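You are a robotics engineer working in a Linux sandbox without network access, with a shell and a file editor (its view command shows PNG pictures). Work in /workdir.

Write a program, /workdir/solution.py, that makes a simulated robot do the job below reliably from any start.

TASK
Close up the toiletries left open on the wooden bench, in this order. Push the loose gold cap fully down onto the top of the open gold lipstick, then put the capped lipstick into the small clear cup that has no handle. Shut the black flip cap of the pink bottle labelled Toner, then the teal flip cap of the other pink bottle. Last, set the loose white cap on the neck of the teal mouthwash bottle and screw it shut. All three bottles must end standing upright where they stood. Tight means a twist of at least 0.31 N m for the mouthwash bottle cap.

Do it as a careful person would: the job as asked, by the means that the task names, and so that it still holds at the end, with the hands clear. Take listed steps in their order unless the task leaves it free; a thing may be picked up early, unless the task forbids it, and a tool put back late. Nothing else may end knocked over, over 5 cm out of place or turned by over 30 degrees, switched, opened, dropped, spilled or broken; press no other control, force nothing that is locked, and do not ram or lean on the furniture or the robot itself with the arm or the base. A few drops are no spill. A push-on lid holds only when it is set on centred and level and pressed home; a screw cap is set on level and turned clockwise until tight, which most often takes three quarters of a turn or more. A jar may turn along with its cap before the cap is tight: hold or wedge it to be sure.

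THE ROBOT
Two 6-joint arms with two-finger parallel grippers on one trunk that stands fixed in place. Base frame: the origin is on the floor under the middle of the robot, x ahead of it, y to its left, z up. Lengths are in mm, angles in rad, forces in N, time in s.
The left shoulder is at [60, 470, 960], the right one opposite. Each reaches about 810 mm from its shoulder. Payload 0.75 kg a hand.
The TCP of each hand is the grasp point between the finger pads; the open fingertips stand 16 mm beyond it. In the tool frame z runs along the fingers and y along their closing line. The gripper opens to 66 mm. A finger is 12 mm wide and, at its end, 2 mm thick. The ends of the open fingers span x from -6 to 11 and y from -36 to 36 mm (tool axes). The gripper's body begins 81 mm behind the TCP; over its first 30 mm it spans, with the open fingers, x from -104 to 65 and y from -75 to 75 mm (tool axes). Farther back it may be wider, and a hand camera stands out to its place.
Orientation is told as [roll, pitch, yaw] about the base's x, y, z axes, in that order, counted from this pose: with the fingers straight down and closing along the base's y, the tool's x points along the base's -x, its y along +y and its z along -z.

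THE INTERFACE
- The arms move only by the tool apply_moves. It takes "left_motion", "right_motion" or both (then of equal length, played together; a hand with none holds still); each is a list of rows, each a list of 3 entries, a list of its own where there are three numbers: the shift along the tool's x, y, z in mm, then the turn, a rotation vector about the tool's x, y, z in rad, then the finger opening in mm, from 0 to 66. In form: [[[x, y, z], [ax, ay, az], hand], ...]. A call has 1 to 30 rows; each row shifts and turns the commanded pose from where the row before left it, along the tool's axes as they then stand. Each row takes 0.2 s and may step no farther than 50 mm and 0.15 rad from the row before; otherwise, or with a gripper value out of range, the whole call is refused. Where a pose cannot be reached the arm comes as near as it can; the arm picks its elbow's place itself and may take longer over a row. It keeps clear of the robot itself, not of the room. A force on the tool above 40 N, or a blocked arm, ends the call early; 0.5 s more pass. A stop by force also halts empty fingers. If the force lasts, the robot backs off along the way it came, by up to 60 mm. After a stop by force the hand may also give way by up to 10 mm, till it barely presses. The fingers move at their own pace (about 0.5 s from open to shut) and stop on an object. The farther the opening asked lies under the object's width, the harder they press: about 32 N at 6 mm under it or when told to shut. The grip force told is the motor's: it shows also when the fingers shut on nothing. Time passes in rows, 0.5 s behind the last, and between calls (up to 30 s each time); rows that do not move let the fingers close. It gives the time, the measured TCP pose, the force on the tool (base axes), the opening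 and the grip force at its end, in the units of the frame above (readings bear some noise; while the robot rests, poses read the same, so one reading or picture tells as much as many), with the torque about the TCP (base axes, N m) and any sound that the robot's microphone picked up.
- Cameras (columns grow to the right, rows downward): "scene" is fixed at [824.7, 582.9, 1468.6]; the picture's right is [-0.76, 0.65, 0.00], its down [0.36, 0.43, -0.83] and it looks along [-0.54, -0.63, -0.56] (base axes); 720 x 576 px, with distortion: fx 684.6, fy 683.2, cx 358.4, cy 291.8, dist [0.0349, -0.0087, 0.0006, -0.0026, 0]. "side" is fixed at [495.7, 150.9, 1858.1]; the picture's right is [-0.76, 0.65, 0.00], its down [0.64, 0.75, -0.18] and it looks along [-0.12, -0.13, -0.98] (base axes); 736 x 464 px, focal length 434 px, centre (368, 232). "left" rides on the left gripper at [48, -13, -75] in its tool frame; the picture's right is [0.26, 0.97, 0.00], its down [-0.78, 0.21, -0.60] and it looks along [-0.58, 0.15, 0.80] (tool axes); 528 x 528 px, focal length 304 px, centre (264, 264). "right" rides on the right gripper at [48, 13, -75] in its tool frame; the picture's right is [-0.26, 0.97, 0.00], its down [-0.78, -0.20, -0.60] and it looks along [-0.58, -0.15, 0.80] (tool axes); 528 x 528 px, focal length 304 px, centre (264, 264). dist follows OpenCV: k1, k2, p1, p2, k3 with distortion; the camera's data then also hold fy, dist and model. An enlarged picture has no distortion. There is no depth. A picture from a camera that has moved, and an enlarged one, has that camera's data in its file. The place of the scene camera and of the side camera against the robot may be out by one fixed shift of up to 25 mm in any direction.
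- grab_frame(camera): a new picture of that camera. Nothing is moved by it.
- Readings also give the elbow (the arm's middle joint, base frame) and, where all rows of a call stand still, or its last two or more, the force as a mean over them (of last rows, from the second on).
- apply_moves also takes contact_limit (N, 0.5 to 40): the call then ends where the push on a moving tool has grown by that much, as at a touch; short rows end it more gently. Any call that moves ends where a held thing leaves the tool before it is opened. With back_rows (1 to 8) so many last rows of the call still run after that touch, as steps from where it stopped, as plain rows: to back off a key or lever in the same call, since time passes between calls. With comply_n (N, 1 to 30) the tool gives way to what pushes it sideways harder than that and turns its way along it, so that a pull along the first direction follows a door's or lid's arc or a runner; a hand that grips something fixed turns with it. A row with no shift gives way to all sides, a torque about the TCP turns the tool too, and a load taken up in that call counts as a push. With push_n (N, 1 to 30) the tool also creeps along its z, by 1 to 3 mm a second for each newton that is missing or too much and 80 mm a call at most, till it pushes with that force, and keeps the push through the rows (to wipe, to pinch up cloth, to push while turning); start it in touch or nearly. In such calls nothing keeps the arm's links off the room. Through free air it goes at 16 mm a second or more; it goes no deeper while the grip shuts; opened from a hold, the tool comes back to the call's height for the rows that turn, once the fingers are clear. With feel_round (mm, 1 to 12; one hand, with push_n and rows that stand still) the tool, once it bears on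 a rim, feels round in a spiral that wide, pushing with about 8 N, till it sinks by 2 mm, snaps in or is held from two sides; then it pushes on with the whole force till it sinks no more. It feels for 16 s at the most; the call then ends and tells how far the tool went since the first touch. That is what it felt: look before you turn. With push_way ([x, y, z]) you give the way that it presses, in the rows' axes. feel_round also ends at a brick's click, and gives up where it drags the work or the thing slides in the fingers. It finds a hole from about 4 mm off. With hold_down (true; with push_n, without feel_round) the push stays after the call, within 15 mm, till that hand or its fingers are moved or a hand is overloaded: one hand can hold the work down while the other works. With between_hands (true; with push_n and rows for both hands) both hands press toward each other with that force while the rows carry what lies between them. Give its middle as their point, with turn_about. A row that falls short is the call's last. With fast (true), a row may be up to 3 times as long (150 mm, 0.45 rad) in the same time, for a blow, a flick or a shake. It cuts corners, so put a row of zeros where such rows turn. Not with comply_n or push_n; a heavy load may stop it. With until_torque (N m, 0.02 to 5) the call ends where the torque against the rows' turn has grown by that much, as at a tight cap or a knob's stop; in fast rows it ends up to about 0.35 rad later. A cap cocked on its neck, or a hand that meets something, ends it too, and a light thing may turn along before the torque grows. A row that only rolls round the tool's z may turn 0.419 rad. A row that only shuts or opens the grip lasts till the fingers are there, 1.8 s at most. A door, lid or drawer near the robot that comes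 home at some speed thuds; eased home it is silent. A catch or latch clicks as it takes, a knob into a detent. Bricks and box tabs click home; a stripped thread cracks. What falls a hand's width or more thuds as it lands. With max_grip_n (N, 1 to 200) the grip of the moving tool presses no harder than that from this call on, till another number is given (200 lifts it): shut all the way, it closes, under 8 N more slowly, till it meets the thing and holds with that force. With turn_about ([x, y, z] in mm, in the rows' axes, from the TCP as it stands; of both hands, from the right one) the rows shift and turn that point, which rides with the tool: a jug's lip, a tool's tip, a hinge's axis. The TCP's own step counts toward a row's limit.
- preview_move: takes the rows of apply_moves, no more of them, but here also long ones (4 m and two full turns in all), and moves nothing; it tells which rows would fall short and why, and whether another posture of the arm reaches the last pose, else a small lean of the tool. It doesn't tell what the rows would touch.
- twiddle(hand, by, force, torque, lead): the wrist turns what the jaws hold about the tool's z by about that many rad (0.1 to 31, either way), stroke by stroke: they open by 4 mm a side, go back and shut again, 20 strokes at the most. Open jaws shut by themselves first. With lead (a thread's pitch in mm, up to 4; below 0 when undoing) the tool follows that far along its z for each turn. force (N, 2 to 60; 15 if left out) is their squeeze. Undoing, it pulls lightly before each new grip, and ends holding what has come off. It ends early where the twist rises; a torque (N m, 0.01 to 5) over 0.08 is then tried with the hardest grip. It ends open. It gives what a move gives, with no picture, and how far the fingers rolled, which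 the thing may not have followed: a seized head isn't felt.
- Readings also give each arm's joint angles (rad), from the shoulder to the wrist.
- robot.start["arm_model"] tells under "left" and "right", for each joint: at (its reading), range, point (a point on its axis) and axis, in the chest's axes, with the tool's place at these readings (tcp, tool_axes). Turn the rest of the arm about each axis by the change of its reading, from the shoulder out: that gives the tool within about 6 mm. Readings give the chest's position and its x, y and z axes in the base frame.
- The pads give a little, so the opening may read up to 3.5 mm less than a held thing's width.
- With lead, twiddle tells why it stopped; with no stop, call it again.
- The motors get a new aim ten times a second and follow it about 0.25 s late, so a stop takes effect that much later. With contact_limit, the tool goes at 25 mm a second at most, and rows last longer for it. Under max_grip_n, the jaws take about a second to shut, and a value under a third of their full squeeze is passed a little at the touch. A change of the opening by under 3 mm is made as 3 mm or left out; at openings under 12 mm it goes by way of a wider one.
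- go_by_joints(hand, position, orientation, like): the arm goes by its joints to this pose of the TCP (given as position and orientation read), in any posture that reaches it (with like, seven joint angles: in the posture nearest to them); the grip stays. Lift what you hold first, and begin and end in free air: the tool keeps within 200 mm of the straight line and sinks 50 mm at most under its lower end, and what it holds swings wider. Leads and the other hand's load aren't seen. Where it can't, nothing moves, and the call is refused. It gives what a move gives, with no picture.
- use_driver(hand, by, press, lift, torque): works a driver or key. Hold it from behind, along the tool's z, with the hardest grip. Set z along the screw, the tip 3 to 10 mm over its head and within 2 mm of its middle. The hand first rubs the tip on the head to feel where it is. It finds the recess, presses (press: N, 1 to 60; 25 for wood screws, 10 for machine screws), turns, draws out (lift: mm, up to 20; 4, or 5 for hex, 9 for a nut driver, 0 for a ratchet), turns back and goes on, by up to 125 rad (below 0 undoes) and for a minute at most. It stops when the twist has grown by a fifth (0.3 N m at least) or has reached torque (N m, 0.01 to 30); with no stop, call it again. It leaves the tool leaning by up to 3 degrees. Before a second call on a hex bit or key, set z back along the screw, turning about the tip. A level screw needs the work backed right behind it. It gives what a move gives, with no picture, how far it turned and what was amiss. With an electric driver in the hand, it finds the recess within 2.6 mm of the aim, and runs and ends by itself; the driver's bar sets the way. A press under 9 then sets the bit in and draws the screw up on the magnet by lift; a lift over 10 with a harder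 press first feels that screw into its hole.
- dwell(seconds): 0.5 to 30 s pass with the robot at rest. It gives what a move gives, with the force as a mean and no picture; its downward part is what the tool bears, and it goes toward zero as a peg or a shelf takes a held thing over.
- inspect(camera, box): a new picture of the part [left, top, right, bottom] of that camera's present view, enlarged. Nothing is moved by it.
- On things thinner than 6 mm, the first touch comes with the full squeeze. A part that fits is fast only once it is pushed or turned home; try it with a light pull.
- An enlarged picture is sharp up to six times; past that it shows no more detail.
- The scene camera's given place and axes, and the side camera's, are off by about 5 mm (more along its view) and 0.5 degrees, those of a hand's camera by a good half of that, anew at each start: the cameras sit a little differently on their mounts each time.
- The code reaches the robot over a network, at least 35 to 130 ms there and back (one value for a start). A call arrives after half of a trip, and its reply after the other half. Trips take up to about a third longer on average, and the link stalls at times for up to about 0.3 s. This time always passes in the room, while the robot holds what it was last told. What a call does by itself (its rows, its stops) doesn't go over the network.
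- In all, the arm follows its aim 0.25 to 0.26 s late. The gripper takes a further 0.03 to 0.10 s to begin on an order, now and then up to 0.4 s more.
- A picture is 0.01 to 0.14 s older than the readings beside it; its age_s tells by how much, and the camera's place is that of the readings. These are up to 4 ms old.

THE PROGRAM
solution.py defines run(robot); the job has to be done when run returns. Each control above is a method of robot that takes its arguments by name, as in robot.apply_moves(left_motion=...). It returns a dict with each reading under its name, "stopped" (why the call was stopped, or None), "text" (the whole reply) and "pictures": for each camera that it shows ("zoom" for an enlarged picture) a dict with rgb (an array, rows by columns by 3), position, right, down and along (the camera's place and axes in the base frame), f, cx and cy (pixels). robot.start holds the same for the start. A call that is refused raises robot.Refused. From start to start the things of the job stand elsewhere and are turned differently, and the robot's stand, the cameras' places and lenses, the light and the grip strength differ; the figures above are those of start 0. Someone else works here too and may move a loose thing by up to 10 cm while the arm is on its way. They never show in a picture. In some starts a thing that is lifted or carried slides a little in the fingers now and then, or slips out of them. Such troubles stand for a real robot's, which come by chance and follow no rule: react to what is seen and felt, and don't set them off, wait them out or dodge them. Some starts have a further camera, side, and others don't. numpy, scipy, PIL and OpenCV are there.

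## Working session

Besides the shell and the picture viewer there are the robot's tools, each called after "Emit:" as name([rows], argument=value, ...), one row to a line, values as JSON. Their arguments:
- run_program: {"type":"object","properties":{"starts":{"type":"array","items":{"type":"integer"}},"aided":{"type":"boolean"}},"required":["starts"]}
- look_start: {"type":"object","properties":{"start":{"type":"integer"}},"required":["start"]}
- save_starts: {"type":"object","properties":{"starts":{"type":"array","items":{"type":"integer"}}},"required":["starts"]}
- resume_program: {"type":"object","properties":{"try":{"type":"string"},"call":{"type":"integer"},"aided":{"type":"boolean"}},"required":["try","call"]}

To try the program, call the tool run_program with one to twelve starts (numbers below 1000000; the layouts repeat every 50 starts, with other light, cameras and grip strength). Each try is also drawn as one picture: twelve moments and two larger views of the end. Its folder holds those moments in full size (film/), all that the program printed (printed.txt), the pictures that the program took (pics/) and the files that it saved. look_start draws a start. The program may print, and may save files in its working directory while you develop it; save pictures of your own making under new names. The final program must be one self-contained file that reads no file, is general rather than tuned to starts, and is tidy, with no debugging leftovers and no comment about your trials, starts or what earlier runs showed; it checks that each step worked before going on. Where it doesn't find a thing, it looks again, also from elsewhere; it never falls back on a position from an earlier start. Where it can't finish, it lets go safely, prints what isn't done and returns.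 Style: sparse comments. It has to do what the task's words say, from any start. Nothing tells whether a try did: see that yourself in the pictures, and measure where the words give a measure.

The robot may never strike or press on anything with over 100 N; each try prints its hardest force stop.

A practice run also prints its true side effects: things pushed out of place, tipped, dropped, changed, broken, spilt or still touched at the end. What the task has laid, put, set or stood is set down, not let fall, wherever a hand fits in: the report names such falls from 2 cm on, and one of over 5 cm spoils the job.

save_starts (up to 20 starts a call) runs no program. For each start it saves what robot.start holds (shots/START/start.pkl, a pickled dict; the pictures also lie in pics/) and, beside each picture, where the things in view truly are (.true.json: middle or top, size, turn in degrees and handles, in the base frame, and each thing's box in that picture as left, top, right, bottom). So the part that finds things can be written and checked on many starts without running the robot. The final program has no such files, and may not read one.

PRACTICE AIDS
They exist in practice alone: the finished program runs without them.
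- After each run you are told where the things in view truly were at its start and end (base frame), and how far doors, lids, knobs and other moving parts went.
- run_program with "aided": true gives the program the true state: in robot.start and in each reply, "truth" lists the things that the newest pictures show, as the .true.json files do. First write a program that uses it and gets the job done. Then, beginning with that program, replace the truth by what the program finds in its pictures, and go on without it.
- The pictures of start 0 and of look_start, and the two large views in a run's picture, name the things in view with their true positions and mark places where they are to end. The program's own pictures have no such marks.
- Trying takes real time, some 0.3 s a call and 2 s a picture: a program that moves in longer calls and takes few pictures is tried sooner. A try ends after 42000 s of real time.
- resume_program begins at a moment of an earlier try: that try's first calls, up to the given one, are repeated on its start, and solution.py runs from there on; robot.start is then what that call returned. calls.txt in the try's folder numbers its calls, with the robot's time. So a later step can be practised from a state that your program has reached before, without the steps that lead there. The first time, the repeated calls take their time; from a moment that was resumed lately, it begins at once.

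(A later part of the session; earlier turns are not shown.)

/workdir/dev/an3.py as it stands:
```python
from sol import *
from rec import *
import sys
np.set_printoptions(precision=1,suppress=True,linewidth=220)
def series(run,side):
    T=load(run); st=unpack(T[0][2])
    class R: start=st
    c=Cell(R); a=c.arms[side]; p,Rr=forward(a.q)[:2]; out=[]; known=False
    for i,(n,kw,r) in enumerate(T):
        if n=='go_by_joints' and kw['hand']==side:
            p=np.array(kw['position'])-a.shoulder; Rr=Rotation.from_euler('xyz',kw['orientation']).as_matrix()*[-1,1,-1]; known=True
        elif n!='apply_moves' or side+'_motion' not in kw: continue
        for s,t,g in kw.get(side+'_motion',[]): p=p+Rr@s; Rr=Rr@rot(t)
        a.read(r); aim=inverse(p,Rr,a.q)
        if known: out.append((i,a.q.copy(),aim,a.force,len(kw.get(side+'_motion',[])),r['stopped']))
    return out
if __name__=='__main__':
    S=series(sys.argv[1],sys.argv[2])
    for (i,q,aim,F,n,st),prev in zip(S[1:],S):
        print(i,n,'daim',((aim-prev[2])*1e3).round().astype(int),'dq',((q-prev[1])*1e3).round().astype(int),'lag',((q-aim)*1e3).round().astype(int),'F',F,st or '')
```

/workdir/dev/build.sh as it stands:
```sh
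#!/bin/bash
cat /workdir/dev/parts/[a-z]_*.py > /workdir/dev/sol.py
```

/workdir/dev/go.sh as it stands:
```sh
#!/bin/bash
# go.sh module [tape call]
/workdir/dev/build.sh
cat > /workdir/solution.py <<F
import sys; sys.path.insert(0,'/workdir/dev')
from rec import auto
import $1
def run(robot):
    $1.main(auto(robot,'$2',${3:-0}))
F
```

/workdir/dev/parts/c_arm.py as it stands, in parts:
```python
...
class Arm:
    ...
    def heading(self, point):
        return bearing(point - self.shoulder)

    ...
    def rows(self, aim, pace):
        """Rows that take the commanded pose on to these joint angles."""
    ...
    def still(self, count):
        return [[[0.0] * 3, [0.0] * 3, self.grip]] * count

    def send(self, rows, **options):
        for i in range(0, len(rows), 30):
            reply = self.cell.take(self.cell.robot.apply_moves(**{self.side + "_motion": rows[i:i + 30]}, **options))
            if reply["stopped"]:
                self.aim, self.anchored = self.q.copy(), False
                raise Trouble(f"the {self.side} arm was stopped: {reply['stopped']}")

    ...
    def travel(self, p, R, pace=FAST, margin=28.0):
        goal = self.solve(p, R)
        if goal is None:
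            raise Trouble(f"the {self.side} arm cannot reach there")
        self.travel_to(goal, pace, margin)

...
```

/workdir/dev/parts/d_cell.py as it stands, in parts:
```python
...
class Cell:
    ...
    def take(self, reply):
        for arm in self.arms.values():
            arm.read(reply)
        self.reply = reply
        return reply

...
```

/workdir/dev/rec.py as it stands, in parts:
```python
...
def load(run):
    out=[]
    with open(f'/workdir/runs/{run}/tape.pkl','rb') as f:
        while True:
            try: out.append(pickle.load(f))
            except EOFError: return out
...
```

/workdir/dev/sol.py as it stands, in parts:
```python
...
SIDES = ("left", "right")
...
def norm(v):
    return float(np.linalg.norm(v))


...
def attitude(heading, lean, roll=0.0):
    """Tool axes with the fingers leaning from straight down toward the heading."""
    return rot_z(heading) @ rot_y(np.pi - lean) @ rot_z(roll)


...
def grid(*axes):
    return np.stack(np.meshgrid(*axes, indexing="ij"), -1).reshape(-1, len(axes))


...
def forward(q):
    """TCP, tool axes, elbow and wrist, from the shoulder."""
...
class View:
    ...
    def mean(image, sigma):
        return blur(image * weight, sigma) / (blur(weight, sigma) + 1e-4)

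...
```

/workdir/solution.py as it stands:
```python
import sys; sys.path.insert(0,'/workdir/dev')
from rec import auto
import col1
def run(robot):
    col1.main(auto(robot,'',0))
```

Emit:
run_program(starts=[1,3], aided=true)

```text
start 1: the program ran to its end; ended at 247 s after 158 calls; force stops 0; side effects: none; picture: runs/018_start1/film.png
truly, at the start (base frame, mm): lipstick middle [522.0, 58.0, 884.0], turned 151.0 degrees; rinsing cup middle [523.0, 277.0, 898.0], turned -149.0 degrees; toner bottle lid middle [613.0, -20.0, 1009.0], turned to 100.0 degrees (shut 0.0, open 150.0); cleanser bottle lid middle [546.0, -250.0, 1016.0], turned to 100.0 degrees (shut 0.0, open 150.0); mouthwash bottle middle [394.0, 2.0, 934.0], turned -107.0 degrees; mouthwash bottle cap middle [430.0, -240.0, 858.0], turned 90.0 degrees; cleanser bottle middle [570.0, -250.0, 924.0], turned 90.0 degrees; toner bottle middle [590.0, -20.0, 921.0], turned -90.0 degrees
truly, at the end (base frame, mm): lipstick middle [522.0, 58.0, 884.0], turned 151.0 degrees; rinsing cup middle [523.0, 277.0, 898.0], turned -149.0 degrees; toner bottle lid middle [613.0, -20.0, 1009.0], turned to 100.0 degrees (shut 0.0, open 150.0); cleanser bottle lid middle [546.0, -250.0, 1016.0], turned to 100.0 degrees (shut 0.0, open 150.0); mouthwash bottle middle [394.0, 2.0, 934.0], turned -107.0 degrees; toner bottle middle [590.0, -20.0, 921.0], turned -90.0 degrees; lipstick cap middle [470.0, 170.0, 873.0], turned 90.0 degrees; mouthwash bottle cap middle [430.0, -240.0, 858.0], turned 90.0 degrees; cleanser bottle middle [570.0, -250.0, 924.0], turned 90.0 degrees; bath thermometer middle [635.0, 40.0, 857.0], turned -90.0 degrees; bath thermometer power button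 middle [635.0, 122.0, 865.0], slid to -0.0 (shut 0.0, open 2.0); nail buffer middle [660.0, -160.0, 861.0], turned 82.0 degrees; wax pot middle [690.0, 255.0, 890.0], turned -180.0 degrees
truly, parts that move: toner bottle lid turns from 0 (shut) to 150 (open) degrees: 100 at the start, 100 to 100 on the way, 100 at the end; cleanser bottle lid turns from 0 (shut) to 150 (open) degrees: 100 at the start, 100 to 100 on the way, 100 at the end; bath thermometer power button slides from 0 (shut) to 2 (open) mm: -0 at the start, -0 to -0 on the way, -0 at the end; wax heater dial turns from 0 (shut) to 140 (open) degrees: 0 at the start, 0 to 0 on the way, 0 at the end; label printer print button slides from 0 (shut) to 2 (open) mm: -0 at the start, -0 to -0 on the way, -0 at the end; steriliser box start button slides from 0 (shut) to 2 (open) mm: -0 at the start, -0 to -0 on the way, -0 at the end; brush washer power button slides from 0 (shut) to 2 (open) mm: -0 at the start, -0 to -0 on the way, -0 at the end; steriliser box lid turns from 0 (shut) to 105 (open) degrees: -0 at the start, -0 to -0 on the way, -0 at the end
  3.03  4.04  0.69  1.15  2.31  3.47  0.71  2.11  4.85]
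pick 23.28992190171841 [0. 0. 0.]
lipstick cap 75 sight 1 moved [0. 0. 0.]
lipstick cap lock 1 [-0.9  0.1 -1. ][ 0.3 -0.6  0.1][-0.6 -0.3  0.3][-0.2 -0.5 -0.9][-0.1 -0.5  0.9][-0.1 -0.4 -0.6][-0.1 -0.6  0.5][-0.1 -0.6  0.1]
  down[ 0.5 -0.9  0.4][-0.1 -0.4 -1.4][-0.5  0.  -1.1][-0.4  0.1 -0.2][-0.7  0.2  0.4][-0.1 -0.3  0.1][-0.  -0.4 -0.2][-0.9  0.   0.5] att [-0.05  0.15  0.07]
lipstick cap 25 sight 1 moved [0. 0. 0.]
pick 25.9473496860892 [0.4 0.  0. ]
lipstick 40 sight 1 moved [0. 0. 0.]
lipstick lock 0 [ 0.4 -0.   2.4][-0.1  0.3 -1.3][ 0.3 -0.5  2.9][ 0.1 -0.7  0.6][0.3 0.2 1.5][ 0.5 -0.1 -0.6][-0.2 -0.3  0.2][ 0.1 -0.9 -1.5]
  down[-0.3  0.1 -2.4][-0.1 -0.5  1.5][-0.2 -0.8 -1.8][-0.5  0.3 -2. ][-0.7  0.2 -0.1][-0.5  0.1  1.5][ 0.1 -0.7  2.4][-0.2  0.7  0.8] att [ 0.07  0.21 -0.01]
lipstick 0 sight 1 moved [0. 0. 0.]
pick 95.00000272342379 [0. 0. 0.]
rinsing cup 30 sight 1 moved [0. 0. 0.]
pick 50.21395332246748 [0.9 0.  0. ]
toner bottle 60 sight 1 moved [0. 0. 0.]
pick 50.30761545212585 [0.4 0.  0. ]
cleanser bottle 60 sight 1 moved [0. 0. 0.]
pick 22.613938772621818 [0. 0. 0.]
mouthwash bottle cap 80 sight 1 moved [0. 0. 0.]
mouthwash bottle cap lock 1 [-1.4 -1.4 -4.2][-0.5 -0.9 -1.9][-0.9 -0.8 -0.7][-0.2 -0.3 -0.2][-0.2 -0.3 -0.2][-0.2 -0.3 -0.1][ 0.7 -0.1  0.1][ 0.6 -0.1  0.1]
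  down[ 0.1  0.3 -0.3][0.6 0.8 1.3][-0.4 -0.6 -0.6][0.  0.2 0.4][-0.5 -0.3 -0.1][-0.  -0.4 -0.3][1.3 0.4 1. ][-0.3  0.  -1. ] att [-0.   -0.05  0.34]
mouthwash bottle cap 25 sight 1 moved [0. 0. 0.]
pick 10.552995622728565 [0.4 0.  0. ]
mouthwash bottle 50 sight 1 moved [0. 0. 0.]
mouthwash bottle lock 0 [ 0.1 -1.5  4.7][-0.4  0.   0.6][-0.1  0.7 -1.6][-0.5  0.2  1.4][ 0.  -0.5 -1.3][-0.3 -0.6 -1.4][-0.7 -0.7 -0.5][ 0.5 -0.9  0.2]
  down[-0.9 -0.   0.8][-0.9 -0.2 -2. ][ 0.5 -0.6  0.4][ 0.5 -0.5  0. ][-0.6 -0.1  1.5][-0.5  0.4  0.2][ 0.3 -0.6  0.5][ 0.3 -0.2 -0.5] att [-0.1   0.13  0.11]
mouthwash bottle 0 sight 1 moved [0. 0. 0.]

scene [15.4   2.32  5.26] [ 0.16 -0.42  0.34] bench 850.7611802794202
left [ 0.02 -0.28  0.31  0.68  0.05 -0.5   0.05  0.15 -0.23] [-0.12  0.03 -0.48] [-0.04  0.   -0.  ] mount [-2.32  2.3  -1.94]
right [-0.52  0.22 -0.26  2.12 -0.24 -2.67 -0.1   0.02  0.09] [-0.06 -0.06  0.41] [ 0.1   0.14 -0.01] mount [-3.39  3.02  0.97]
chi2 [11.79  7.23  1.68  9.66  0.26  3.79  4.25  1.89  0.91  3.8   4.16  1.75  2.71  7.01 18.29 21.74 10.66  3.72  2.47  2.02  6.09  2.43  1.24  2.25  1.75]
time 247.4 158

start 3: the program ran to its end; ended at 242 s after 157 calls; force stops 0; side effects: none; picture: runs/018_start3/film.png
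truly, at the start (base frame, mm): lipstick middle [506.0, 89.0, 884.0], turned 38.0 degrees; rinsing cup middle [488.0, 249.0, 898.0], turned -176.0 degrees; toner bottle lid middle [563.0, -70.0, 1009.0], turned to 100.0 degrees (shut 0.0, open 150.0); cleanser bottle lid middle [496.0, -300.0, 1016.0], turned to 100.0 degrees (shut 0.0, open 150.0); mouthwash bottle middle [504.0, -186.0, 934.0], turned 60.0 degrees; lipstick cap middle [420.0, 120.0, 873.0], turned 90.0 degrees; mouthwash bottle cap middle [380.0, -290.0, 858.0], turned 90.0 degrees; toner bottle middle [540.0, -70.0, 921.0], turned -90.0 degrees; cleanser bottle middle [520.0, -300.0, 924.0], turned 90.0 degrees; bath thermometer power button middle [585.0, 72.0, 865.0], slid to -0.0 (shut 0.0, open 2.0); bath thermometer middle [585.0, -10.0, 857.0], turned -90.0 degrees
truly, at the end (base frame, mm): lipstick middle [506.0, 89.0, 884.0], turned 38.0 degrees; rinsing cup middle [488.0, 249.0, 898.0], turned -176.0 degrees; toner bottle lid middle [563.0, -70.0, 1009.0], turned to 100.0 degrees (shut 0.0, open 150.0); cleanser bottle lid middle [496.0, -300.0, 1016.0], turned to 100.0 degrees (shut 0.0, open 150.0); mouthwash bottle middle [504.0, -186.0, 934.0], turned 60.0 degrees; cleanser bottle middle [520.0, -300.0, 924.0], turned 90.0 degrees; toner bottle middle [540.0, -70.0, 921.0], turned -90.0 degrees; nail buffer middle [610.0, -210.0, 861.0], turned 82.0 degrees; mouthwash bottle cap middle [380.0, -290.0, 858.0], turned 90.0 degrees; comb middle [690.0, -230.0, 852.0], turned 93.0 degrees; bath thermometer middle [585.0, -10.0, 857.0], turned -90.0 degrees; blusher brush middle [600.0, -440.0, 863.0], turned 95.0 degrees; bath thermometer power button middle [585.0, 72.0, 865.0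], slid to -0.0 (shut 0.0, open 2.0); steriliser box start button middle [785.0, -290.0, 892.0], slid to -0.0 (shut 0.0, open 2.0); foundation brush middle [660.0, -440.0, 860.0], turned 95.0 degrees; label printer print button middle [817.0, -55.0, 918.0], slid to -0.0 (shut 0.0, open 2.0)
truly, parts that move: toner bottle lid turns from 0 (shut) to 150 (open) degrees: 100 at the start, 100 to 100 on the way, 100 at the end; cleanser bottle lid turns from 0 (shut) to 150 (open) degrees: 100 at the start, 100 to 100 on the way, 100 at the end; bath thermometer power button slides from 0 (shut) to 2 (open) mm: -0 at the start, -0 to -0 on the way, -0 at the end; wax heater dial turns from 0 (shut) to 140 (open) degrees: 0 at the start, 0 to 0 on the way, 0 at the end; steriliser box start button slides from 0 (shut) to 2 (open) mm: -0 at the start, -0 to -0 on the way, -0 at the end; label printer print button slides from 0 (shut) to 2 (open) mm: -0 at the start, -0 to -0 on the way, -0 at the end; steriliser box lid turns from 0 (shut) to 105 (open) degrees: -0 at the start, -0 to -0 on the way, -0 at the end; brush washer power button slides from 0 (shut) to 2 (open) mm: -0 at the start, -0 to -0 on the way, -0 at the end
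29  2.47]
chi2 [1.1  0.44 1.48 1.71 1.11 0.61 1.35 2.04 1.08 3.49 0.65 1.97 4.71]
pick 23.28992159839579 [0. 0. 0.]
lipstick cap 75 sight 1 moved [0. 0. 0.]
lipstick cap lock 1 [ 0.4  0.8 -1.6][-0.3  0.9 -0.8][ 0.  -1.5  1.5][ 0.8 -0.6  1.2][ 0.8 -0.8  0.1][-0.4  0.7 -0.1][-0.1  0.4 -0.3][-0.3  0.6 -0.4]
  down[ 0.4 -0.3  1.9][-0.1  0.2 -0.4][0.1 0.  1.5][ 0.1 -0.2 -0.2][-0.1 -0.7 -0.2][-0.2 -0.4 -0.4][-0.1 -0.3 -1.9][-0.4  0.  -1.6] att [-0.01 -0.15 -0.05]
lipstick cap 25 sight 1 moved [0. 0. 0.]
pick 43.83071846538906 [0.3 0.  0. ]
lipstick 40 sight 1 moved [0. 0. 0.]
lipstick lock 0 [1.1 0.1 4.5][ 1.3 -0.6 -0.5][ 0.1 -1.1  1.6][ 0.1 -1.1  1.7][0.8 0.2 1.3][-0.8  0.2 -3.3][-0.1 -0.2 -1.3][ 1.2 -1.   2.1]
  down[ 0.1  0.  -0.4][ 1.  -0.6  0.4][ 0.5 -0.2 -1.9][ 0.4 -0.1  1. ][ 0.6 -0.2  1.3][-0.3  0.   2.2][-0.6  0.1  0.6][-0.9  0.7 -0.9] att [ 0.06 -0.28  0.02]
lipstick 0 sight 1 moved [0. 0. 0.]
pick 95.00000729798057 [0. 0. 0.]
rinsing cup 30 sight 1 moved [0. 0. 0.]
pick 50.9063902548314 [0.6 0.  0. ]
toner bottle 60 sight 1 moved [0. 0. 0.]
pick 51.649641923303975 [0.1 0.  0. ]
cleanser bottle 60 sight 1 moved [0. 0. 0.]
pick 21.025516482736677 [ 0.   0.  -0.6]
mouthwash bottle cap 80 sight 1 moved [0. 0. 0.]
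mouthwash bottle cap lock 1 [-1.   0.7 -2.4][-0.4  0.6  0.3][ 0.7 -0.3  0.1][-0.4 -0.1 -0.1][ 0.7  0.3 -0.1][ 0.3 -0.5 -0.1][-0.2 -0.9 -0.2][ 0.9 -0.3 -0.5]
  down[0.6 0.3 0.2][-0.1 -0.7 -1. ][ 0.3 -0.7  0.8][ 0.6 -0.2  0.1][-0.4 -0.2 -0.2][ 0.2 -0.1 -1.3][ 0.7  0.6 -0.7][1.1 0.5 0.4] att [-0.18  0.11 -0.1 ]
mouthwash bottle cap 25 sight 1 moved [0. 0. 0.]
pick 11.413404240926633 [0.2 0.  0. ]
mouthwash bottle 50 sight 1 moved [0. 0. 0.]
mouthwash bottle lock 0 [-0.7 -1.4  5.2][ 0.7  0.2 -2. ][0.6 0.5 0.4][-0.4 -0.9  3.7][ 0.1 -0.4 -2.8][1.9 0.7 1.6][0.1 0.9 1. ][ 0.1 -0.2  0.1]
  down[-0.5 -1.2 -0.5][-0.5  0.4  0.2][-0.5 -0.1 -1. ][0.7 0.1 2.5][-0.   0.3 -1.7][ 0.  -0.2 -2.3][ 0.1 -0.3  0.4][0.6 0.  1.9] att [0.04 0.52 0.22]
mouthwash bottle 0 sight 1 moved [0. 0. 0.]

scene [ -0.13 -11.87   3.81] [0.06 0.63 0.19] bench 849.6919663383685
left [ 0.33  0.24 -0.16 -0.44  0.73  1.23 -0.09  0.01  0.13] [ 0.08  0.34 -0.21] [0.03 0.05 0.01] mount [0.75 0.73 3.38]
right [ 0.09  0.56 -0.47  0.08  0.73 -1.47 -0.05  0.05 -0.09] [-0.08 -0.2   0.17] [ 0.07  0.11 -0.01] mount [-4.62 -0.29  2.47]
chi2 [ 0.88  0.6   2.13  2.22  1.31  0.51  2.41  2.36  1.8   4.77  1.65  2.01  4.53  0.6   0.81  1.2   1.51  0.43 11.    3.28  2.09  4.41  2.36  0.91]
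time 242.2 157
```

```bash
cd /workdir/dev; cat > an5.py <<'E'
from sol import *
import pickle,sys
np.set_printoptions(precision=1,suppress=True,linewidth=220)
L=pickle.load(open('/workdir/runs/018_start1/data.pkl','rb'))['log']
prev={}
for i,(s,q,drive,way,passed,learn) in enumerate(L):
    if s in prev and abs(q-prev[s][0]).max()<0.03 and s=='left':
        print(i,'ask',((passed-prev[s][0])*1e3)[:5],'got',((q-prev[s][0])*1e3)[:5],'lag',((q-drive)*1e3)[:5],'q/res',((q/1.53398e-3)%1)[:5])
    prev[s]=q,drive
E
python an5.py
```

```text
20 ask [0.  0.  3.4 0.  0. ] got [-0.2 -0.5  4.9  0.   0.6] lag [-0.5 35.7  0.5 -0.2  0.9] q/res [0.9 0.8 0.9 0.1 0.3]
21 ask [ 0.   0.   0.   0.  -2.6] got [ 0.5 -0.6  1.5 -0.  -5.8] lag [ 0.1 35.6  6.2 -0.2  2.2] q/res [0.2 0.4 0.9 0.1 0.5]
22 ask [-1.1  0.  -0.9  0.   2.6] got [-0.2 -0.1 -3.9  0.   7. ] lag [ 1.3 36.1  6.5 -0.2 -0.5] q/res [0.1 0.4 0.3 0.1 0.1]
23 ask [ 0.   0.   3.2  0.  -4.5] got [-0.1 -0.1  6.2 -0.  -7.1] lag [-0.2 36.2  2.9 -0.2  0.9] q/res [0.1 0.3 0.3 0.1 0.4]
24 ask [ 0.   0.  -2.9  0.   2.5] got [-0.2 -0.7 -3.9  0.   4.6] lag [-0.2 35.6  6.7 -0.2 -0.1] q/res [1.  0.9 0.8 0.1 0.4]
25 ask [ 0.   0.   2.1  0.  -3.3] got [ 0.3 -1.4  6.1 -0.  -6.7] lag [ 0.3 34.8  5.7 -0.2 -1.5] q/res [0.2 1.  0.8 0.1 0.1]
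26 ask [ 0.   0.  -1.3  0.   0. ] got [ 0.  -0.2 -0.9  0.   1.2] lag [-0.  36.   7.5 -0.2  0.6] q/res [0.2 0.8 0.2 0.1 0.8]
27 ask [0. 0. 0. 0. 0.] got [-0.   0.2 -0.   0.   1.8] lag [-0.1 36.4  5.7 -0.2  1.3] q/res [0.1 1.  0.1 0.1 0. ]
28 ask [ 0.   4.9 -2.2  0.  -1.2] got [-0.1  4.5 -0.   0.   0.5] lag [-0.1  5.6  9.5 -0.2  1.6] q/res [0.1 0.9 0.1 0.1 0.3]
29 ask [ 0.   3.   0.   0.  -4.9] got [-0.1  1.6 -2.2 -0.  -1.5] lag [-0.1  4.4  4.2 -0.2  4.3] q/res [0.  1.  0.7 0.1 0.4]
30 ask [ 0.   3.9  4.6  0.  -6.9] got [-0.3  2.6  3.3 -0.  -6.9] lag [-0.3  3.6  2.8 -0.2  2.9] q/res [0.8 0.6 0.9 0.1 0.9]
31 ask [ 0.   2.7  5.6  0.  -5.6] got [-0.3  2.6  5.3 -0.  -6.9] lag [-0.3  4.   2.9 -0.2  1.7] q/res [0.7 0.3 0.3 0.1 0.4]
32 ask [ 0.   1.3  5.   0.  -4.8] got [ 0.2  3.   3.7 -0.  -6.6] lag [ 0.1  5.7  1.7 -0.2  0.4] q/res [0.8 0.3 0.7 0.1 0.1]
33 ask [ 0.   0.   5.3  0.  -3.5] got [ 0.2  0.   5.7  0.  -3.7] lag [ 0.2 35.8  2.7 -0.2  0.9] q/res [0.9 0.3 0.5 0.1 0.6]
34 ask [ 0.   1.3  4.2  0.  -5.8] got [ 0.   1.5  3.2 -0.  -3.7] lag [-0.   5.2  1.6 -0.2  3.1] q/res [0.9 0.2 0.6 0.1 0.2]
35 ask [ 0.   1.6  4.6  0.  -7.2] got [ 0.4  5.   0.5 -0.  -6.5] lag [ 0.4  8.5 -2.2 -0.2  3. ] q/res [0.2 0.5 0.9 0.  0. ]
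39 ask [ 0.  -2.5 -2.1  1.1  0. ] got [ 0.5 -1.9 -7.3 -1.3  3.3] lag [ 0.6 49.6  6.  -5.1  3.3] q/res [0.5 0.2 0.  0.6 0.8]
40 ask [0.  1.2 1.6 0.  0. ] got [-0.9  6.2 -0.1  4.7  4.8] lag [-0.8 12.   0.3  4.6  4.9] q/res [0.9 0.3 1.  0.6 0.9]
41 ask [ 0.  -4.2  0.   0.  -3.2] got [ 0.5 -4.5  1.7 -0.3 -2.2] lag [ 0.7 49.2  6.2 -0.3  3.8] q/res [0.3 0.4 0.1 0.4 0.5]
42 ask [ 0.   0.   0.  -2.3 -3.1] got [ 0.2  1.9 -0.3 -4.5 -1.5] lag [ 0.3 41.5  4.2  1.7  5. ] q/res [0.4 0.6 0.8 0.5 0.5]
43 ask [ 0.  -2.4  0.   1.6  0. ] got [ 0.1 -5.6  4.1  0.2 -2.5] lag [ 0.2 46.1  8.6 -5.5 -1.6] q/res [0.4 1.  0.5 0.6 0.8]
44 ask [ 0.   2.4 -2.1  1.1  0. ] got [ 0.3  0.3  2.4  2.  -3.7] lag [ 0.4  7.9 12.6 -4.1 -2.8] q/res [0.6 0.2 0.  0.9 0.4]
45 ask [ 0.   0.7 -1.7  0.   1.1] got [-0.4  0.9 -7.8  2.3  9.9] lag [-0.3  9.   4.7  1.4  6.1] q/res [0.4 0.8 0.9 0.4 0.9]
46 ask [ 0.   2.7  0.   0.  -3.2] got [-0.6  3.3 -3.7  3.6  2.5] lag [-0.4  9.4  0.3  2.7 10. ] q/res [1.  0.9 0.5 0.8 0.5]
47 ask [ 0.   1.9  5.3 -4.6 -6.7] got [ 0.6 -0.7  3.4 -5.8 -6.6] lag [ 0.7  6.6 -0.9  1.5  7.9] q/res [0.3 0.4 0.7 0.  0.2]
48 ask [ 0.   2.6  8.5  0.  -5.9] got [ -0.2   1.5  15.1   2.2 -10.6] lag [-0.   6.6  6.4  0.9  3. ] q/res [0.2 0.4 0.5 0.4 0.2]
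49 ask [ 0.  -1.2  4.4 -2.2 -5.2] got [-0.3 -7.4 10.9  2.2 -9.5] lag [-0.2 41.2 10.3  6.3  0.7] q/res [0.  0.6 0.6 0.8 0. ]
50 ask [ 0.   4.2  4.2 -3.4 -5.4] got [ 0.5  3.4 -0.3 -4.4 -4.1] lag [0.6 6.3 3.2 3.5 3.6] q/res [0.3 0.9 0.4 0.9 0.4]
51 ask [ 0.   2.   8.3  0.  -4.7] got [-0.4  5.3  2.1  2.3 -2.4] lag [-0.2  9.9 -1.3  2.   5.4] q/res [0.1 0.3 0.8 0.4 0.8]
52 ask [ 0.  -1.9 10.  -1.5 -5.7] got [ -0.1  -1.3  14.    0.  -11.8] lag [ 0.  44.4  5.2  5.5 -1.6] q/res [0.  0.5 0.9 0.4 0.1]
53 ask [ 0.  -2.9  7.  -1.2 -4.3] got [ 0.2  0.1  7.9  0.3 -2.1] lag [ 0.3 47.1  4.5  6.4  3.1] q/res [0.1 0.6 0.1 0.7 0.7]
54 ask [ 0.  -2.8  5.3 -2.2 -8. ] got [ -0.4  -1.3   5.5  -2.7 -11.2] lag [-0.3 47.4  4.4  5.3 -1. ] q/res [0.9 0.7 0.7 0.9 0.5]
```

```bash
cd /workdir/dev; cat > exp10.py <<'E'
from exp4 import *
def main(rb):
    cell=Cell(rb); arm=cell.arms['left']; cal=cell.calibration
    p=np.array([500,120,1080.]); R=attitude(arm.heading(p),0.4)
    cell.blanket=150
    arm.travel(p,R)
    def gbj(aim):
        p,R=forward(aim)[:2]
        cell.take(rb.go_by_joints(hand=arm.side,position=(p+arm.shoulder).tolist(),like=arm.joint_angles,orientation=Rotation.from_matrix(R*[-1,1,-1]).as_euler('xyz').tolist())); arm.aim=aim
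    d=np.array([1,0,1.5,1.5,-1.5,0])*1e-3
    for name,kick in (('gbj',None),('none',[0,0,0]),('s12',[12,0,0]),('s6',[6,0,0]),('mix',[8,4,1]),('s-12',[-12,0,0]),('s18',[18,0,0])):
        arm.travel(p-[0,5,5],R); 
        arm.send(arm.rows(arm.aim+d*12,5)+arm.still(2)); out=[]; t=rb.t
        for i in range(8):
            aim=arm.aim+d
            if kick is None: gbj(aim)
            else: arm.send(arm.rows(aim-np.r_[0,kick[0],kick[1],0,kick[2],0]*1e-3,38)+arm.rows(aim,38)+arm.still(1))
            out.append((arm.q-arm.aim)[:5]*1e3)
        out=np.array(out); print(name,round(rb.t-t,1),'mean',out.mean(0).round(1),'sd',out.std(0).round(1)); print(out[:,[0,2,3,4]].T.round(1))
E
./go.sh exp10
```

```text
(no output)
```

Emit:
run_program(starts=[1], aided=true)

```text
start 1: the program ran to its end; ended at 93 s after 72 calls; force stops 0; side effects: none; picture: runs/019_start1/film.png
truly, at the start (base frame, mm): lipstick middle [522.0, 58.0, 884.0], turned 151.0 degrees; rinsing cup middle [523.0, 277.0, 898.0], turned -149.0 degrees; toner bottle lid middle [613.0, -20.0, 1009.0], turned to 100.0 degrees (shut 0.0, open 150.0); cleanser bottle lid middle [546.0, -250.0, 1016.0], turned to 100.0 degrees (shut 0.0, open 150.0); mouthwash bottle middle [394.0, 2.0, 934.0], turned -107.0 degrees; mouthwash bottle cap middle [430.0, -240.0, 858.0], turned 90.0 degrees; cleanser bottle middle [570.0, -250.0, 924.0], turned 90.0 degrees; toner bottle middle [590.0, -20.0, 921.0], turned -90.0 degrees
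truly, at the end (base frame, mm): lipstick middle [522.0, 58.0, 884.0], turned 151.0 degrees; rinsing cup middle [523.0, 277.0, 898.0], turned -149.0 degrees; toner bottle lid middle [613.0, -20.0, 1009.0], turned to 100.0 degrees (shut 0.0, open 150.0); cleanser bottle lid middle [546.0, -250.0, 1016.0], turned to 100.0 degrees (shut 0.0, open 150.0); mouthwash bottle middle [394.0, 2.0, 934.0], turned -107.0 degrees; lipstick cap middle [470.0, 170.0, 873.0], turned 90.0 degrees; toner bottle middle [590.0, -20.0, 921.0], turned -90.0 degrees; bath thermometer power button middle [635.0, 122.0, 865.0], slid to -0.0 (shut 0.0, open 2.0); bath thermometer middle [635.0, 40.0, 857.0], turned -90.0 degrees; wax pot middle [690.0, 255.0, 890.0], turned -180.0 degrees; mouthwash bottle cap middle [430.0, -240.0, 858.0], turned 90.0 degrees; cleanser bottle middle [570.0, -250.0, 924.0], turned 90.0 degrees; wax heater dial middle [809.0, 220.0, 886.0], turned to 0.0 degrees (shut 0.0, open 140.0); bangle middle [670.0, 385.0, 853.0], turned 90.0 degrees; nail buffer middle [660.0, -160.0, 861.0], turned 82.0 degrees; label printer print button middle [867.0, -5.0, 918.0], slid to -0.0 (shut 0.0, open 2.0)
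truly, parts that move: toner bottle lid turns from 0 (shut) to 150 (open) degrees: 100 at the start, 100 to 100 on the way, 100 at the end; cleanser bottle lid turns from 0 (shut) to 150 (open) degrees: 100 at the start, 100 to 100 on the way, 100 at the end; bath thermometer power button slides from 0 (shut) to 2 (open) mm: -0 at the start, -0 to -0 on the way, -0 at the end; wax heater dial turns from 0 (shut) to 140 (open) degrees: 0 at the start, 0 to 0 on the way, 0 at the end; label printer print button slides from 0 (shut) to 2 (open) mm: -0 at the start, -0 to -0 on the way, -0 at the end
gbj 6.2 mean [-1.2 28.2  5.2 -3.1  1.6] sd [0.5 0.5 1.6 2.7 1.8]
[[-2.1 -0.5 -1.1 -1.8 -1.  -1.1 -0.4 -1.7]
 [ 5.5  7.8  7.1  5.3  4.3  2.3  5.6  3.8]
 [-4.6 -5.5  2.4 -0.9 -3.9 -4.3 -6.7 -1.9]
 [ 0.8 -1.5 -0.3  1.6  2.8  3.9  1.8  3.8]]
none 9.4 mean [-2.2 21.1 -3.7 -2.7 10.8] sd [0.7 0.4 2.7 2.3 2.2]
[[-1.4 -1.6 -2.4 -2.9 -3.4 -2.2 -2.  -1.3]
 [-1.  -1.2 -0.5 -2.2 -4.6 -6.  -7.1 -7.3]
 [-4.2 -6.3  1.4 -0.3 -2.1 -1.8 -3.8 -4.1]
 [ 8.2  9.1  8.   9.7 11.4 13.1 14.  12.6]]
s12 9.5 mean [-1.7 28.9  7.9 -2.6 -0.9] sd [0.6 0.9 2.  1.6 2.7]
[[-1.1 -1.8 -2.4 -2.7 -1.9 -1.1 -1.1 -1.2]
 [ 6.7  7.   6.3 10.9 10.  10.7  6.5  5.5]
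 [-4.4  0.4 -1.3 -1.4 -2.6 -4.8 -2.6 -3.7]
 [-0.4  0.7  2.  -3.4 -5.1 -4.3  1.7  1.6]]
s6 9.5 mean [-2.6 27.3  9.1 -1.3 -2.7] sd [0.7 0.7 3.9 2.9 3.7]
[[-2.  -1.6 -2.6 -3.5 -3.  -2.1 -2.  -3.6]
 [10.3 12.5 13.1  7.6  6.7  2.6  5.8 14.5]
 [-3.8 -5.8  1.7  0.2 -1.9 -4.2  1.9  1.7]
 [-4.8 -5.1 -6.5 -0.8  0.8  3.6 -1.1 -7.8]]
mix 9.5 mean [-2.9 24.7 13.6 -0.6 -6.8] sd [0.3 0.6 1.6 2.5 1.9]
[[-2.7 -2.9 -3.1 -3.  -3.1 -2.4 -2.4 -3.2]
 [12.7 12.  12.2 16.4 14.5 15.5 14.  11.7]
 [-2.7 -2.9  1.6 -0.3 -0.1 -1.4 -3.4  4.7]
 [-5.3 -4.6 -4.5 -9.3 -8.3 -9.1 -7.7 -5.8]]
s-12 9.5 mean [-2.4 23.2 14.9 -1.  -6.7] sd [0.5 1.2 2.5 2.  2.3]
[[ -2.6  -1.6  -2.4  -3.3  -2.3  -2.5  -1.9  -2.7]
 [ 18.9  13.2  17.7  16.   15.9  13.6  13.5  10.6]
 [ -2.8  -3.1   2.1   0.5  -0.1  -1.5  -3.7   0.7]
 [-11.   -5.9  -7.3  -5.9  -6.   -8.3  -7.3  -2.3]]
s18 9.5 mean [-2.5 23.3 16.  -1.2 -7.3] sd [1.1 0.8 2.7 2.3 3. ]
[[ -3.6  -1.7  -1.4  -1.1  -1.8  -3.1  -3.7  -3.9]
 [ 13.7  16.2  19.2  18.3  15.4  10.7  19.1  15.6]
 [ -1.5  -2.   -3.6  -4.9   2.7   1.3  -0.2  -1.3]
 [ -4.1  -9.1 -10.3  -8.1  -4.7  -3.7 -12.3  -5.8]]
```

```bash
cd /workdir/dev; cat > an6.py <<'E'
from an3 import *
T=load('019_start1')
for i,q,aim,F,n,st in series('019_start1','left')[2:45]:
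    j=np.array(T[i][2]['left_joint angles'])[[0,1,3,4,5,6]]*[-1,1,1,-1,1,-1]
    print(i,n,'aim',(aim*1e3)[:5].round(1),'joint-aim',((j-aim)*1e3)[:5].round(1),'q-joint',((q-j)*1e3)[:5].round(1))
E
python an6.py
```

```text
3 7 aim [-678.8  464.9  867.1    2.9 1376.7] joint-aim [-0.2 31.1  6.9 -2.9  2.3] q-joint [-1.3 -2.   4.6  2.2 -2.9]
4 5 aim [-666.8  464.9  885.1   20.9 1358.7] joint-aim [-1.2 31.1  2.9 -3.9  1.3] q-joint [-0.4 -2.1  3.7  0.9 -1.9]
5 0 aim [-665.8  464.9  886.6   22.4 1357.2] joint-aim [-2.2 31.1  1.4 -5.4  2.8] q-joint [ 0.1 -2.4  4.1  0.8 -2.1]
6 0 aim [-664.8  464.9  888.1   23.9 1355.7] joint-aim [-0.2 31.1  5.9 -6.9 -1.7] q-joint [-0.4 -2.4  1.9  1.4  0.2]
7 0 aim [-663.8  464.9  889.6   25.4 1354.2] joint-aim [-1.2 31.1  4.4  2.6 -0.2] q-joint [ 0.  -2.8  2.7 -0.2 -0.1]
8 0 aim [-662.8  464.9  891.1   26.9 1352.7] joint-aim [-2.2 31.1  2.9  1.1  1.3] q-joint [ 0.4 -2.8  2.3 -2.   0.3]
9 0 aim [-661.8  464.9  892.6   28.4 1351.2] joint-aim [-1.2 31.1  1.4 -2.4  2.8] q-joint [ 0.2 -3.1  2.9 -1.5 -0.1]
10 0 aim [-660.8  464.9  894.1   29.9 1349.7] joint-aim [-2.2 31.1 -0.1 -3.9  4.3] q-joint [ 1.  -2.3  2.4 -0.4 -0.5]
11 0 aim [-659.8  464.9  895.6   31.4 1348.2] joint-aim [-1.2 29.1  1.4 -5.4  4.8] q-joint [ 0.7 -1.5  4.2 -1.3 -3. ]
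12 0 aim [-658.8  464.9  897.1   32.9 1346.7] joint-aim [-2.2 29.1 -0.1 -1.9  6.3] q-joint [ 0.5 -1.7  3.9 -0.1 -2.5]
13 6 aim [-678.7  463.8  864.7    3.1 1378.1] joint-aim [ 1.7 23.2  6.3  1.9 -1.1] q-joint [-0.7 -2.1  1.1  1.4 -1.3]
14 5 aim [-666.7  463.8  882.7   21.1 1360.1] joint-aim [-1.3 23.2 -2.7 -4.1  7.9] q-joint [ 0.2 -3.8  4.7  1.7 -3.3]
15 3 aim [-665.7  463.8  884.2   22.6 1358.6] joint-aim [-1.3 23.2 -3.2 -5.6  9.4] q-joint [-0.1 -2.3  2.2  1.4 -1.2]
16 3 aim [-664.7  463.8  885.7   24.1 1357.1] joint-aim [-2.3 23.2 -2.7 -5.1  9.9] q-joint [ 0.7 -2.   1.5 -1.1 -0.8]
17 3 aim [-663.7  463.8  887.2   25.6 1355.6] joint-aim [-3.3 23.2 -4.2  2.4 11.4] q-joint [ 1.  -2.5  3.6 -1.  -3.5]
18 3 aim [-662.7  463.8  888.7   27.1 1354.1] joint-aim [-4.3 23.2 -5.7  0.9 12.9] q-joint [ 1.4 -2.6  3.5 -1.2 -3.2]
19 3 aim [-661.7  463.8  890.2   28.6 1352.6] joint-aim [-3.3 23.2 -7.2 -0.6 12.4] q-joint [-0.  -1.8  2.6 -1.4 -1.1]
20 3 aim [-660.7  463.8  891.7   30.1 1351.1] joint-aim [-2.3 23.2 -8.7 -2.1 13.9] q-joint [ 0.1 -2.1  2.7  0.3 -0.8]
21 3 aim [-659.7  463.8  893.2   31.6 1349.6] joint-aim [ -1.3  23.2 -10.2  -3.6  15.4] q-joint [-0.7 -2.   3.1 -0.1 -1.5]
22 3 aim [-658.7  463.8  894.7   33.1 1348.1] joint-aim [-1.3 23.2 -7.7 -5.1 12.9] q-joint [ 0.1 -1.3  0.3  1.  -0.3]
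23 6 aim [-679.3  465.4  864.2    2.2 1379.6] joint-aim [-1.7 31.6 -0.2 -0.2  4.4] q-joint [ 0.6 -1.1  2.3 -1.9 -0.6]
24 5 aim [-667.3  465.4  882.2   20.2 1361.6] joint-aim [-2.7 31.6 -1.2 -4.2  5.4] q-joint [ 0.7 -0.9  2.7  0.6 -1.1]
25 3 aim [-666.3  465.4  883.7   21.7 1360.1] joint-aim [-0.7 31.6  3.3 -5.7  0.9] q-joint [-0.4 -1.4  3.4  1.3 -1.3]
26 3 aim [-665.3  465.4  885.2   23.2 1358.6] joint-aim [-1.7 31.6  2.8 -0.2  2.4] q-joint [-0.1 -2.9  4.3  0.6 -1.7]
27 3 aim [-664.3  465.4  886.7   24.7 1357.1] joint-aim [-2.7 31.6  5.3 -1.7  2.9] q-joint [ 0.3 -1.5  1.1  0.4 -0.9]
28 3 aim [-663.3  465.4  888.2   26.2 1355.6] joint-aim [-3.7 30.6  8.8 -2.2 -1.6] q-joint [ 1.  -1.5  2.1  0.7 -1.8]
29 3 aim [-662.3  465.4  889.7   27.7 1354.1] joint-aim [-2.7 30.6  9.3 -3.7 -5.1] q-joint [ 0.8 -1.   0.7  1.1 -0. ]
30 3 aim [-661.3  465.4  891.2   29.2 1352.6] joint-aim [-1.7 30.6  7.8 -5.2 -3.6] q-joint [ 0.6 -2.5  2.9  0.3 -0.7]
31 3 aim [-660.3  465.4  892.7   30.7 1351.1] joint-aim [-0.7 30.6  4.3 -2.7  2.9] q-joint [-0.4 -2.4  2.2  0.  -1.2]
32 3 aim [-659.3  465.4  894.2   32.2 1349.6] joint-aim [-1.7 30.6  0.8 -2.2  4.4] q-joint [ 0.6 -3.2  4.7 -1.5 -2.8]
33 6 aim [-679.1  463.7  865.5    3.1 1378.8] joint-aim [ 0.1 30.3  0.5 -1.1  3.2] q-joint [ 0.1 -2.2  4.4 -0.1 -2.6]
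34 5 aim [-667.1  463.7  883.5   21.1 1360.8] joint-aim [-2.9 30.3  1.5 -4.1  2.2] q-joint [ 1.1 -3.3  5.5 -1.7 -4.6]
35 3 aim [-666.1  463.7  885.    22.6 1359.3] joint-aim [-1.9 30.3  7.  -5.6 -3.3] q-joint [-0.  -2.2  3.3  1.8 -1.5]
36 3 aim [-665.1  463.7  886.5   24.1 1357.8] joint-aim [-1.9 30.3 10.5 -7.1 -3.8] q-joint [ 0.3 -2.1  2.   1.3 -1.3]
37 3 aim [-664.1  463.7  888.    25.6 1356.3] joint-aim [-2.9 30.3  9.   2.4 -3.3] q-joint [ 0.3 -3.2  4.1 -0.7 -3.2]
38 3 aim [-663.1  463.7  889.5   27.1 1354.8] joint-aim [-3.9 30.3  4.5 -1.1  3.2] q-joint [ 0.4 -3.4  3.1  1.3 -4. ]
39 3 aim [-662.1  463.7  891.    28.6 1353.3] joint-aim [-2.9 30.3  3.  -2.6  2.7] q-joint [-0.1 -4.2  3.7  0.7 -1.9]
40 3 aim [-661.1  463.7  892.5   30.1 1351.8] joint-aim [-1.9 28.3  1.5 -4.1  4.2] q-joint [-0.1 -0.8  1.1 -0.1 -0.6]
41 3 aim [-660.1  463.7  894.    31.6 1350.3] joint-aim [-2.9 28.3  5.   3.4 -1.3] q-joint [ 0.9 -0.4  0.8 -1.5  0.2]
42 3 aim [-659.1  463.7  895.5   33.1 1348.8] joint-aim [-3.9 28.3 12.5  1.9 -6.8] q-joint [ 0.4 -1.4  2.  -0.2 -0.9]
43 6 aim [-679.3  463.7  865.5    3.5 1379.2] joint-aim [-2.7 28.3  7.5 -1.5 -2.2] q-joint [ 0.9 -2.9  3.1 -1.2 -2.6]
44 5 aim [-667.3  463.7  883.5   21.5 1361.2] joint-aim [-2.7 28.3  8.5 -2.5 -3.2] q-joint [-0.5 -4.3  6.6  0.4 -4.6]
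45 3 aim [-666.3  463.7  885.    23.  1359.7] joint-aim [-1.7 28.3 10.  -4.  -3.7] q-joint [-1.  -2.5  2.7  1.3 -1.6]
```

```bash
cd /workdir/dev; cat > an7.py <<'E'
from sol import *
import pickle,sys,glob
np.set_printoptions(precision=1,suppress=True,linewidth=220)
for f in sorted(glob.glob('/workdir/runs/0[12]*/data.pkl')):
  L=pickle.load(open(f,'rb'))['log']
  for side in SIDES:
    rec=[]; prev=None
    for s,q,drive,way,passed,learn in L:
        if s!=side: continue
        if prev is not None: rec.append((q,(q-drive)*1e3,way,q-prev))
        prev=q
    print(f[14:25],side,end=' ')
    for j in range(6):
        for w in (1,-1):
            d=np.array([(r[1][j],norm(forward(r[0])[3][:2])) for r in rec if r[2][j]==w and abs(r[3][j])>0.012])
            if j==1 and w==-1: print(f'{np.mean(d[:,0]/d[:,1])*100:.1f}%±{np.std(d[:,0]/d[:,1])*100:.1f}',end=' ')
            else: print(f'{d[:,0].mean():.1f}±{d[:,0].std():.1f}',end=' ')
        print('|',end=' ')
    print()
E
python an7.py
```

```text
018_start1/ left -2.0±1.3 0.5±0.5 | 6.2±2.3 8.9%±0.6 | 2.7±4.4 6.9±4.8 | -4.5±1.5 4.9±1.4 | -1.0±4.6 4.1±3.1 | -3.2±1.1 2.7±2.9 | 
018_start1/ right -2.7±0.9 2.0±1.2 | 6.9±5.2 8.8%±0.7 | 1.7±4.4 13.2±5.0 | -2.3±5.5 1.0±2.0 | -1.5±2.4 0.8±2.4 | -1.4±1.6 1.9±2.6 | 
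018_start3/ left -0.9±3.6 0.5±2.7 | 3.4±3.5 9.1%±0.8 | 4.3±3.8 16.1±7.0 | -4.3±0.4 6.9±0.9 | 1.0±4.3 -1.8±5.2 | -4.1±1.8 0.4±1.0 | 
018_start3/ right -3.8±1.4 -1.9±2.1 | 5.8±6.9 9.6%±1.5 | 5.0±6.4 9.0±8.2 | -0.5±0.7 4.5±1.9 | -3.0±4.8 4.6±4.3 | -4.3±4.7 -2.0±1.3 | 
```

```bash
cd /workdir/dev; cat > an8.py <<'E'
from sol import *
import pickle,sys,glob
np.set_printoptions(precision=1,suppress=True,linewidth=220)
rec=[]
for f in sorted(glob.glob('/workdir/runs/0[12]*/data.pkl')):
  L=pickle.load(open(f,'rb'))['log']; prev={}
  for s,q,drive,way,passed,learn in L:
    if s in prev and abs(q-prev[s])[[1,2,4]].min()>0.012: rec.append((q,(q-drive)*1e3,way))
    prev[s]=q
for w in grid([1,-1],[1,-1],[1,-1]):
    d=np.array([np.r_[r[1][[1,2,4]],r[0][2]*100,np.sin(r[0][1]+r[0][2]+r[0][4])*10] for r in rec if (r[2][[1,2,4]]==w).all()])
    if len(d): print(w,len(d)); print(d.T)
E
python an8.py
```

```text
[ 1  1 -1] 4
[[  5.6   4.1   1.4  -0.2]
 [ -1.8   0.6  -4.7  -5.1]
 [  4.8   0.3   5.5  13.6]
 [113.  159.3 182.6 190.4]
 [  0.    0.    0.3   0.1]]
[ 1 -1  1] 16
[[  1.9   6.4   3.    0.2   7.    9.4  10.6   4.1  19.   -3.3   7.8  -3.9  -1.2   0.1  18.1   8.2]
 [  7.7  10.1  11.3  18.8  -0.3  10.7   8.2  12.3   3.1  15.1   4.   17.8  16.1  17.3  -4.    7.1]
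 [  0.4  -0.8  -1.3  -3.2   7.    3.2  -2.4   0.7   1.6   0.1   1.3  -3.9   3.5   7.8   0.8   2.3]
 [164.3 109.1 164.6 109.7  61.3  59.3  77.5  61.3  55.9 165.  108.  165.3 109.1  87.8  64.4  62.1]
 [  0.1   0.5   0.    0.5   3.9   7.8   3.9   3.8   3.8   0.    0.5   0.1   0.4   0.2   2.    2. ]]
[ 1 -1 -1] 14
[[  5.6  10.9   2.5   9.7   5.3   6.7   6.2   1.5   5.1   1.7   8.5   3.5   6.4  12.8]
 [  7.9   5.1  19.6  18.7  11.6  12.7  15.8  14.3  12.6  18.    9.3  10.3  14.8   2.1]
 [  4.3   7.7   3.9   0.    6.4   4.8   3.7   5.1   2.1   4.3   5.2   4.3  -2.    9.6]
 [100.8  85.4 101.3  85.7 104.5  65.5  63.5 101.5  85.7 101.1  84.9 109.4  77.3  64.9]
 [  3.4   5.2   3.4   5.2  -0.    3.8   7.8   3.4   5.2   3.4   5.2   0.2   3.    5.7]]
[-1  1  1] 12
[[ 36.   16.5  37.9  17.1  46.1  38.7  42.4  17.5  36.6  25.   37.3  39.1]
 [  8.9   0.8   5.7   2.1   5.2  10.5  -0.1   3.6   8.2  -1.    2.2  11.7]
 [ -6.7  -5.2  -4.3  -3.3  -3.9  -4.5  -1.1  -5.2  -5.8  -2.5   7.8  -8.8]
 [ 99.7 179.1  98.8 179.1  71.2  82.   98.2 179.2  99.  178.5  90.4  76.7]
 [  2.    2.5   2.    2.5   0.1   3.9   2.    2.5   2.    2.4   0.2   1.2]]
[-1  1 -1] 15
[[ 41.8  32.6  35.7  31.9  49.6  16.6  36.1  51.9  35.6  32.7  33.   34.5  50.1  21.2  52.4]
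 [ -4.8  -3.4   2.6  -1.7   3.7   6.6   7.    0.1   4.9   0.7   5.1   0.4  13.1   2.1   5.7]
 [  4.2   6.4  -0.9   1.    2.   -3.5  -4.5  -0.    1.2   1.9   0.3   1.8  -4.3  -6.8   1.8]
 [120.5 154.8 121.1 154.7  77.3 178.  152.6  83.9 121.6 155.3 121.6 154.8  88.6 178.8  88.5]
 [  0.5   1.6   0.5   1.6   3.9   2.5   0.    3.8   0.5   1.6   0.5   1.6   3.    2.5   2.1]]
[-1 -1  1] 4
[[ 44.8  40.3  43.1  35.1]
 [  9.2  13.9  16.7  16.5]
 [ -3.8  -1.6  -2.4  -6.5]
 [102.7 151.8 108.3 183.3]
 [  0.   -0.2   0.1   0.1]]
```

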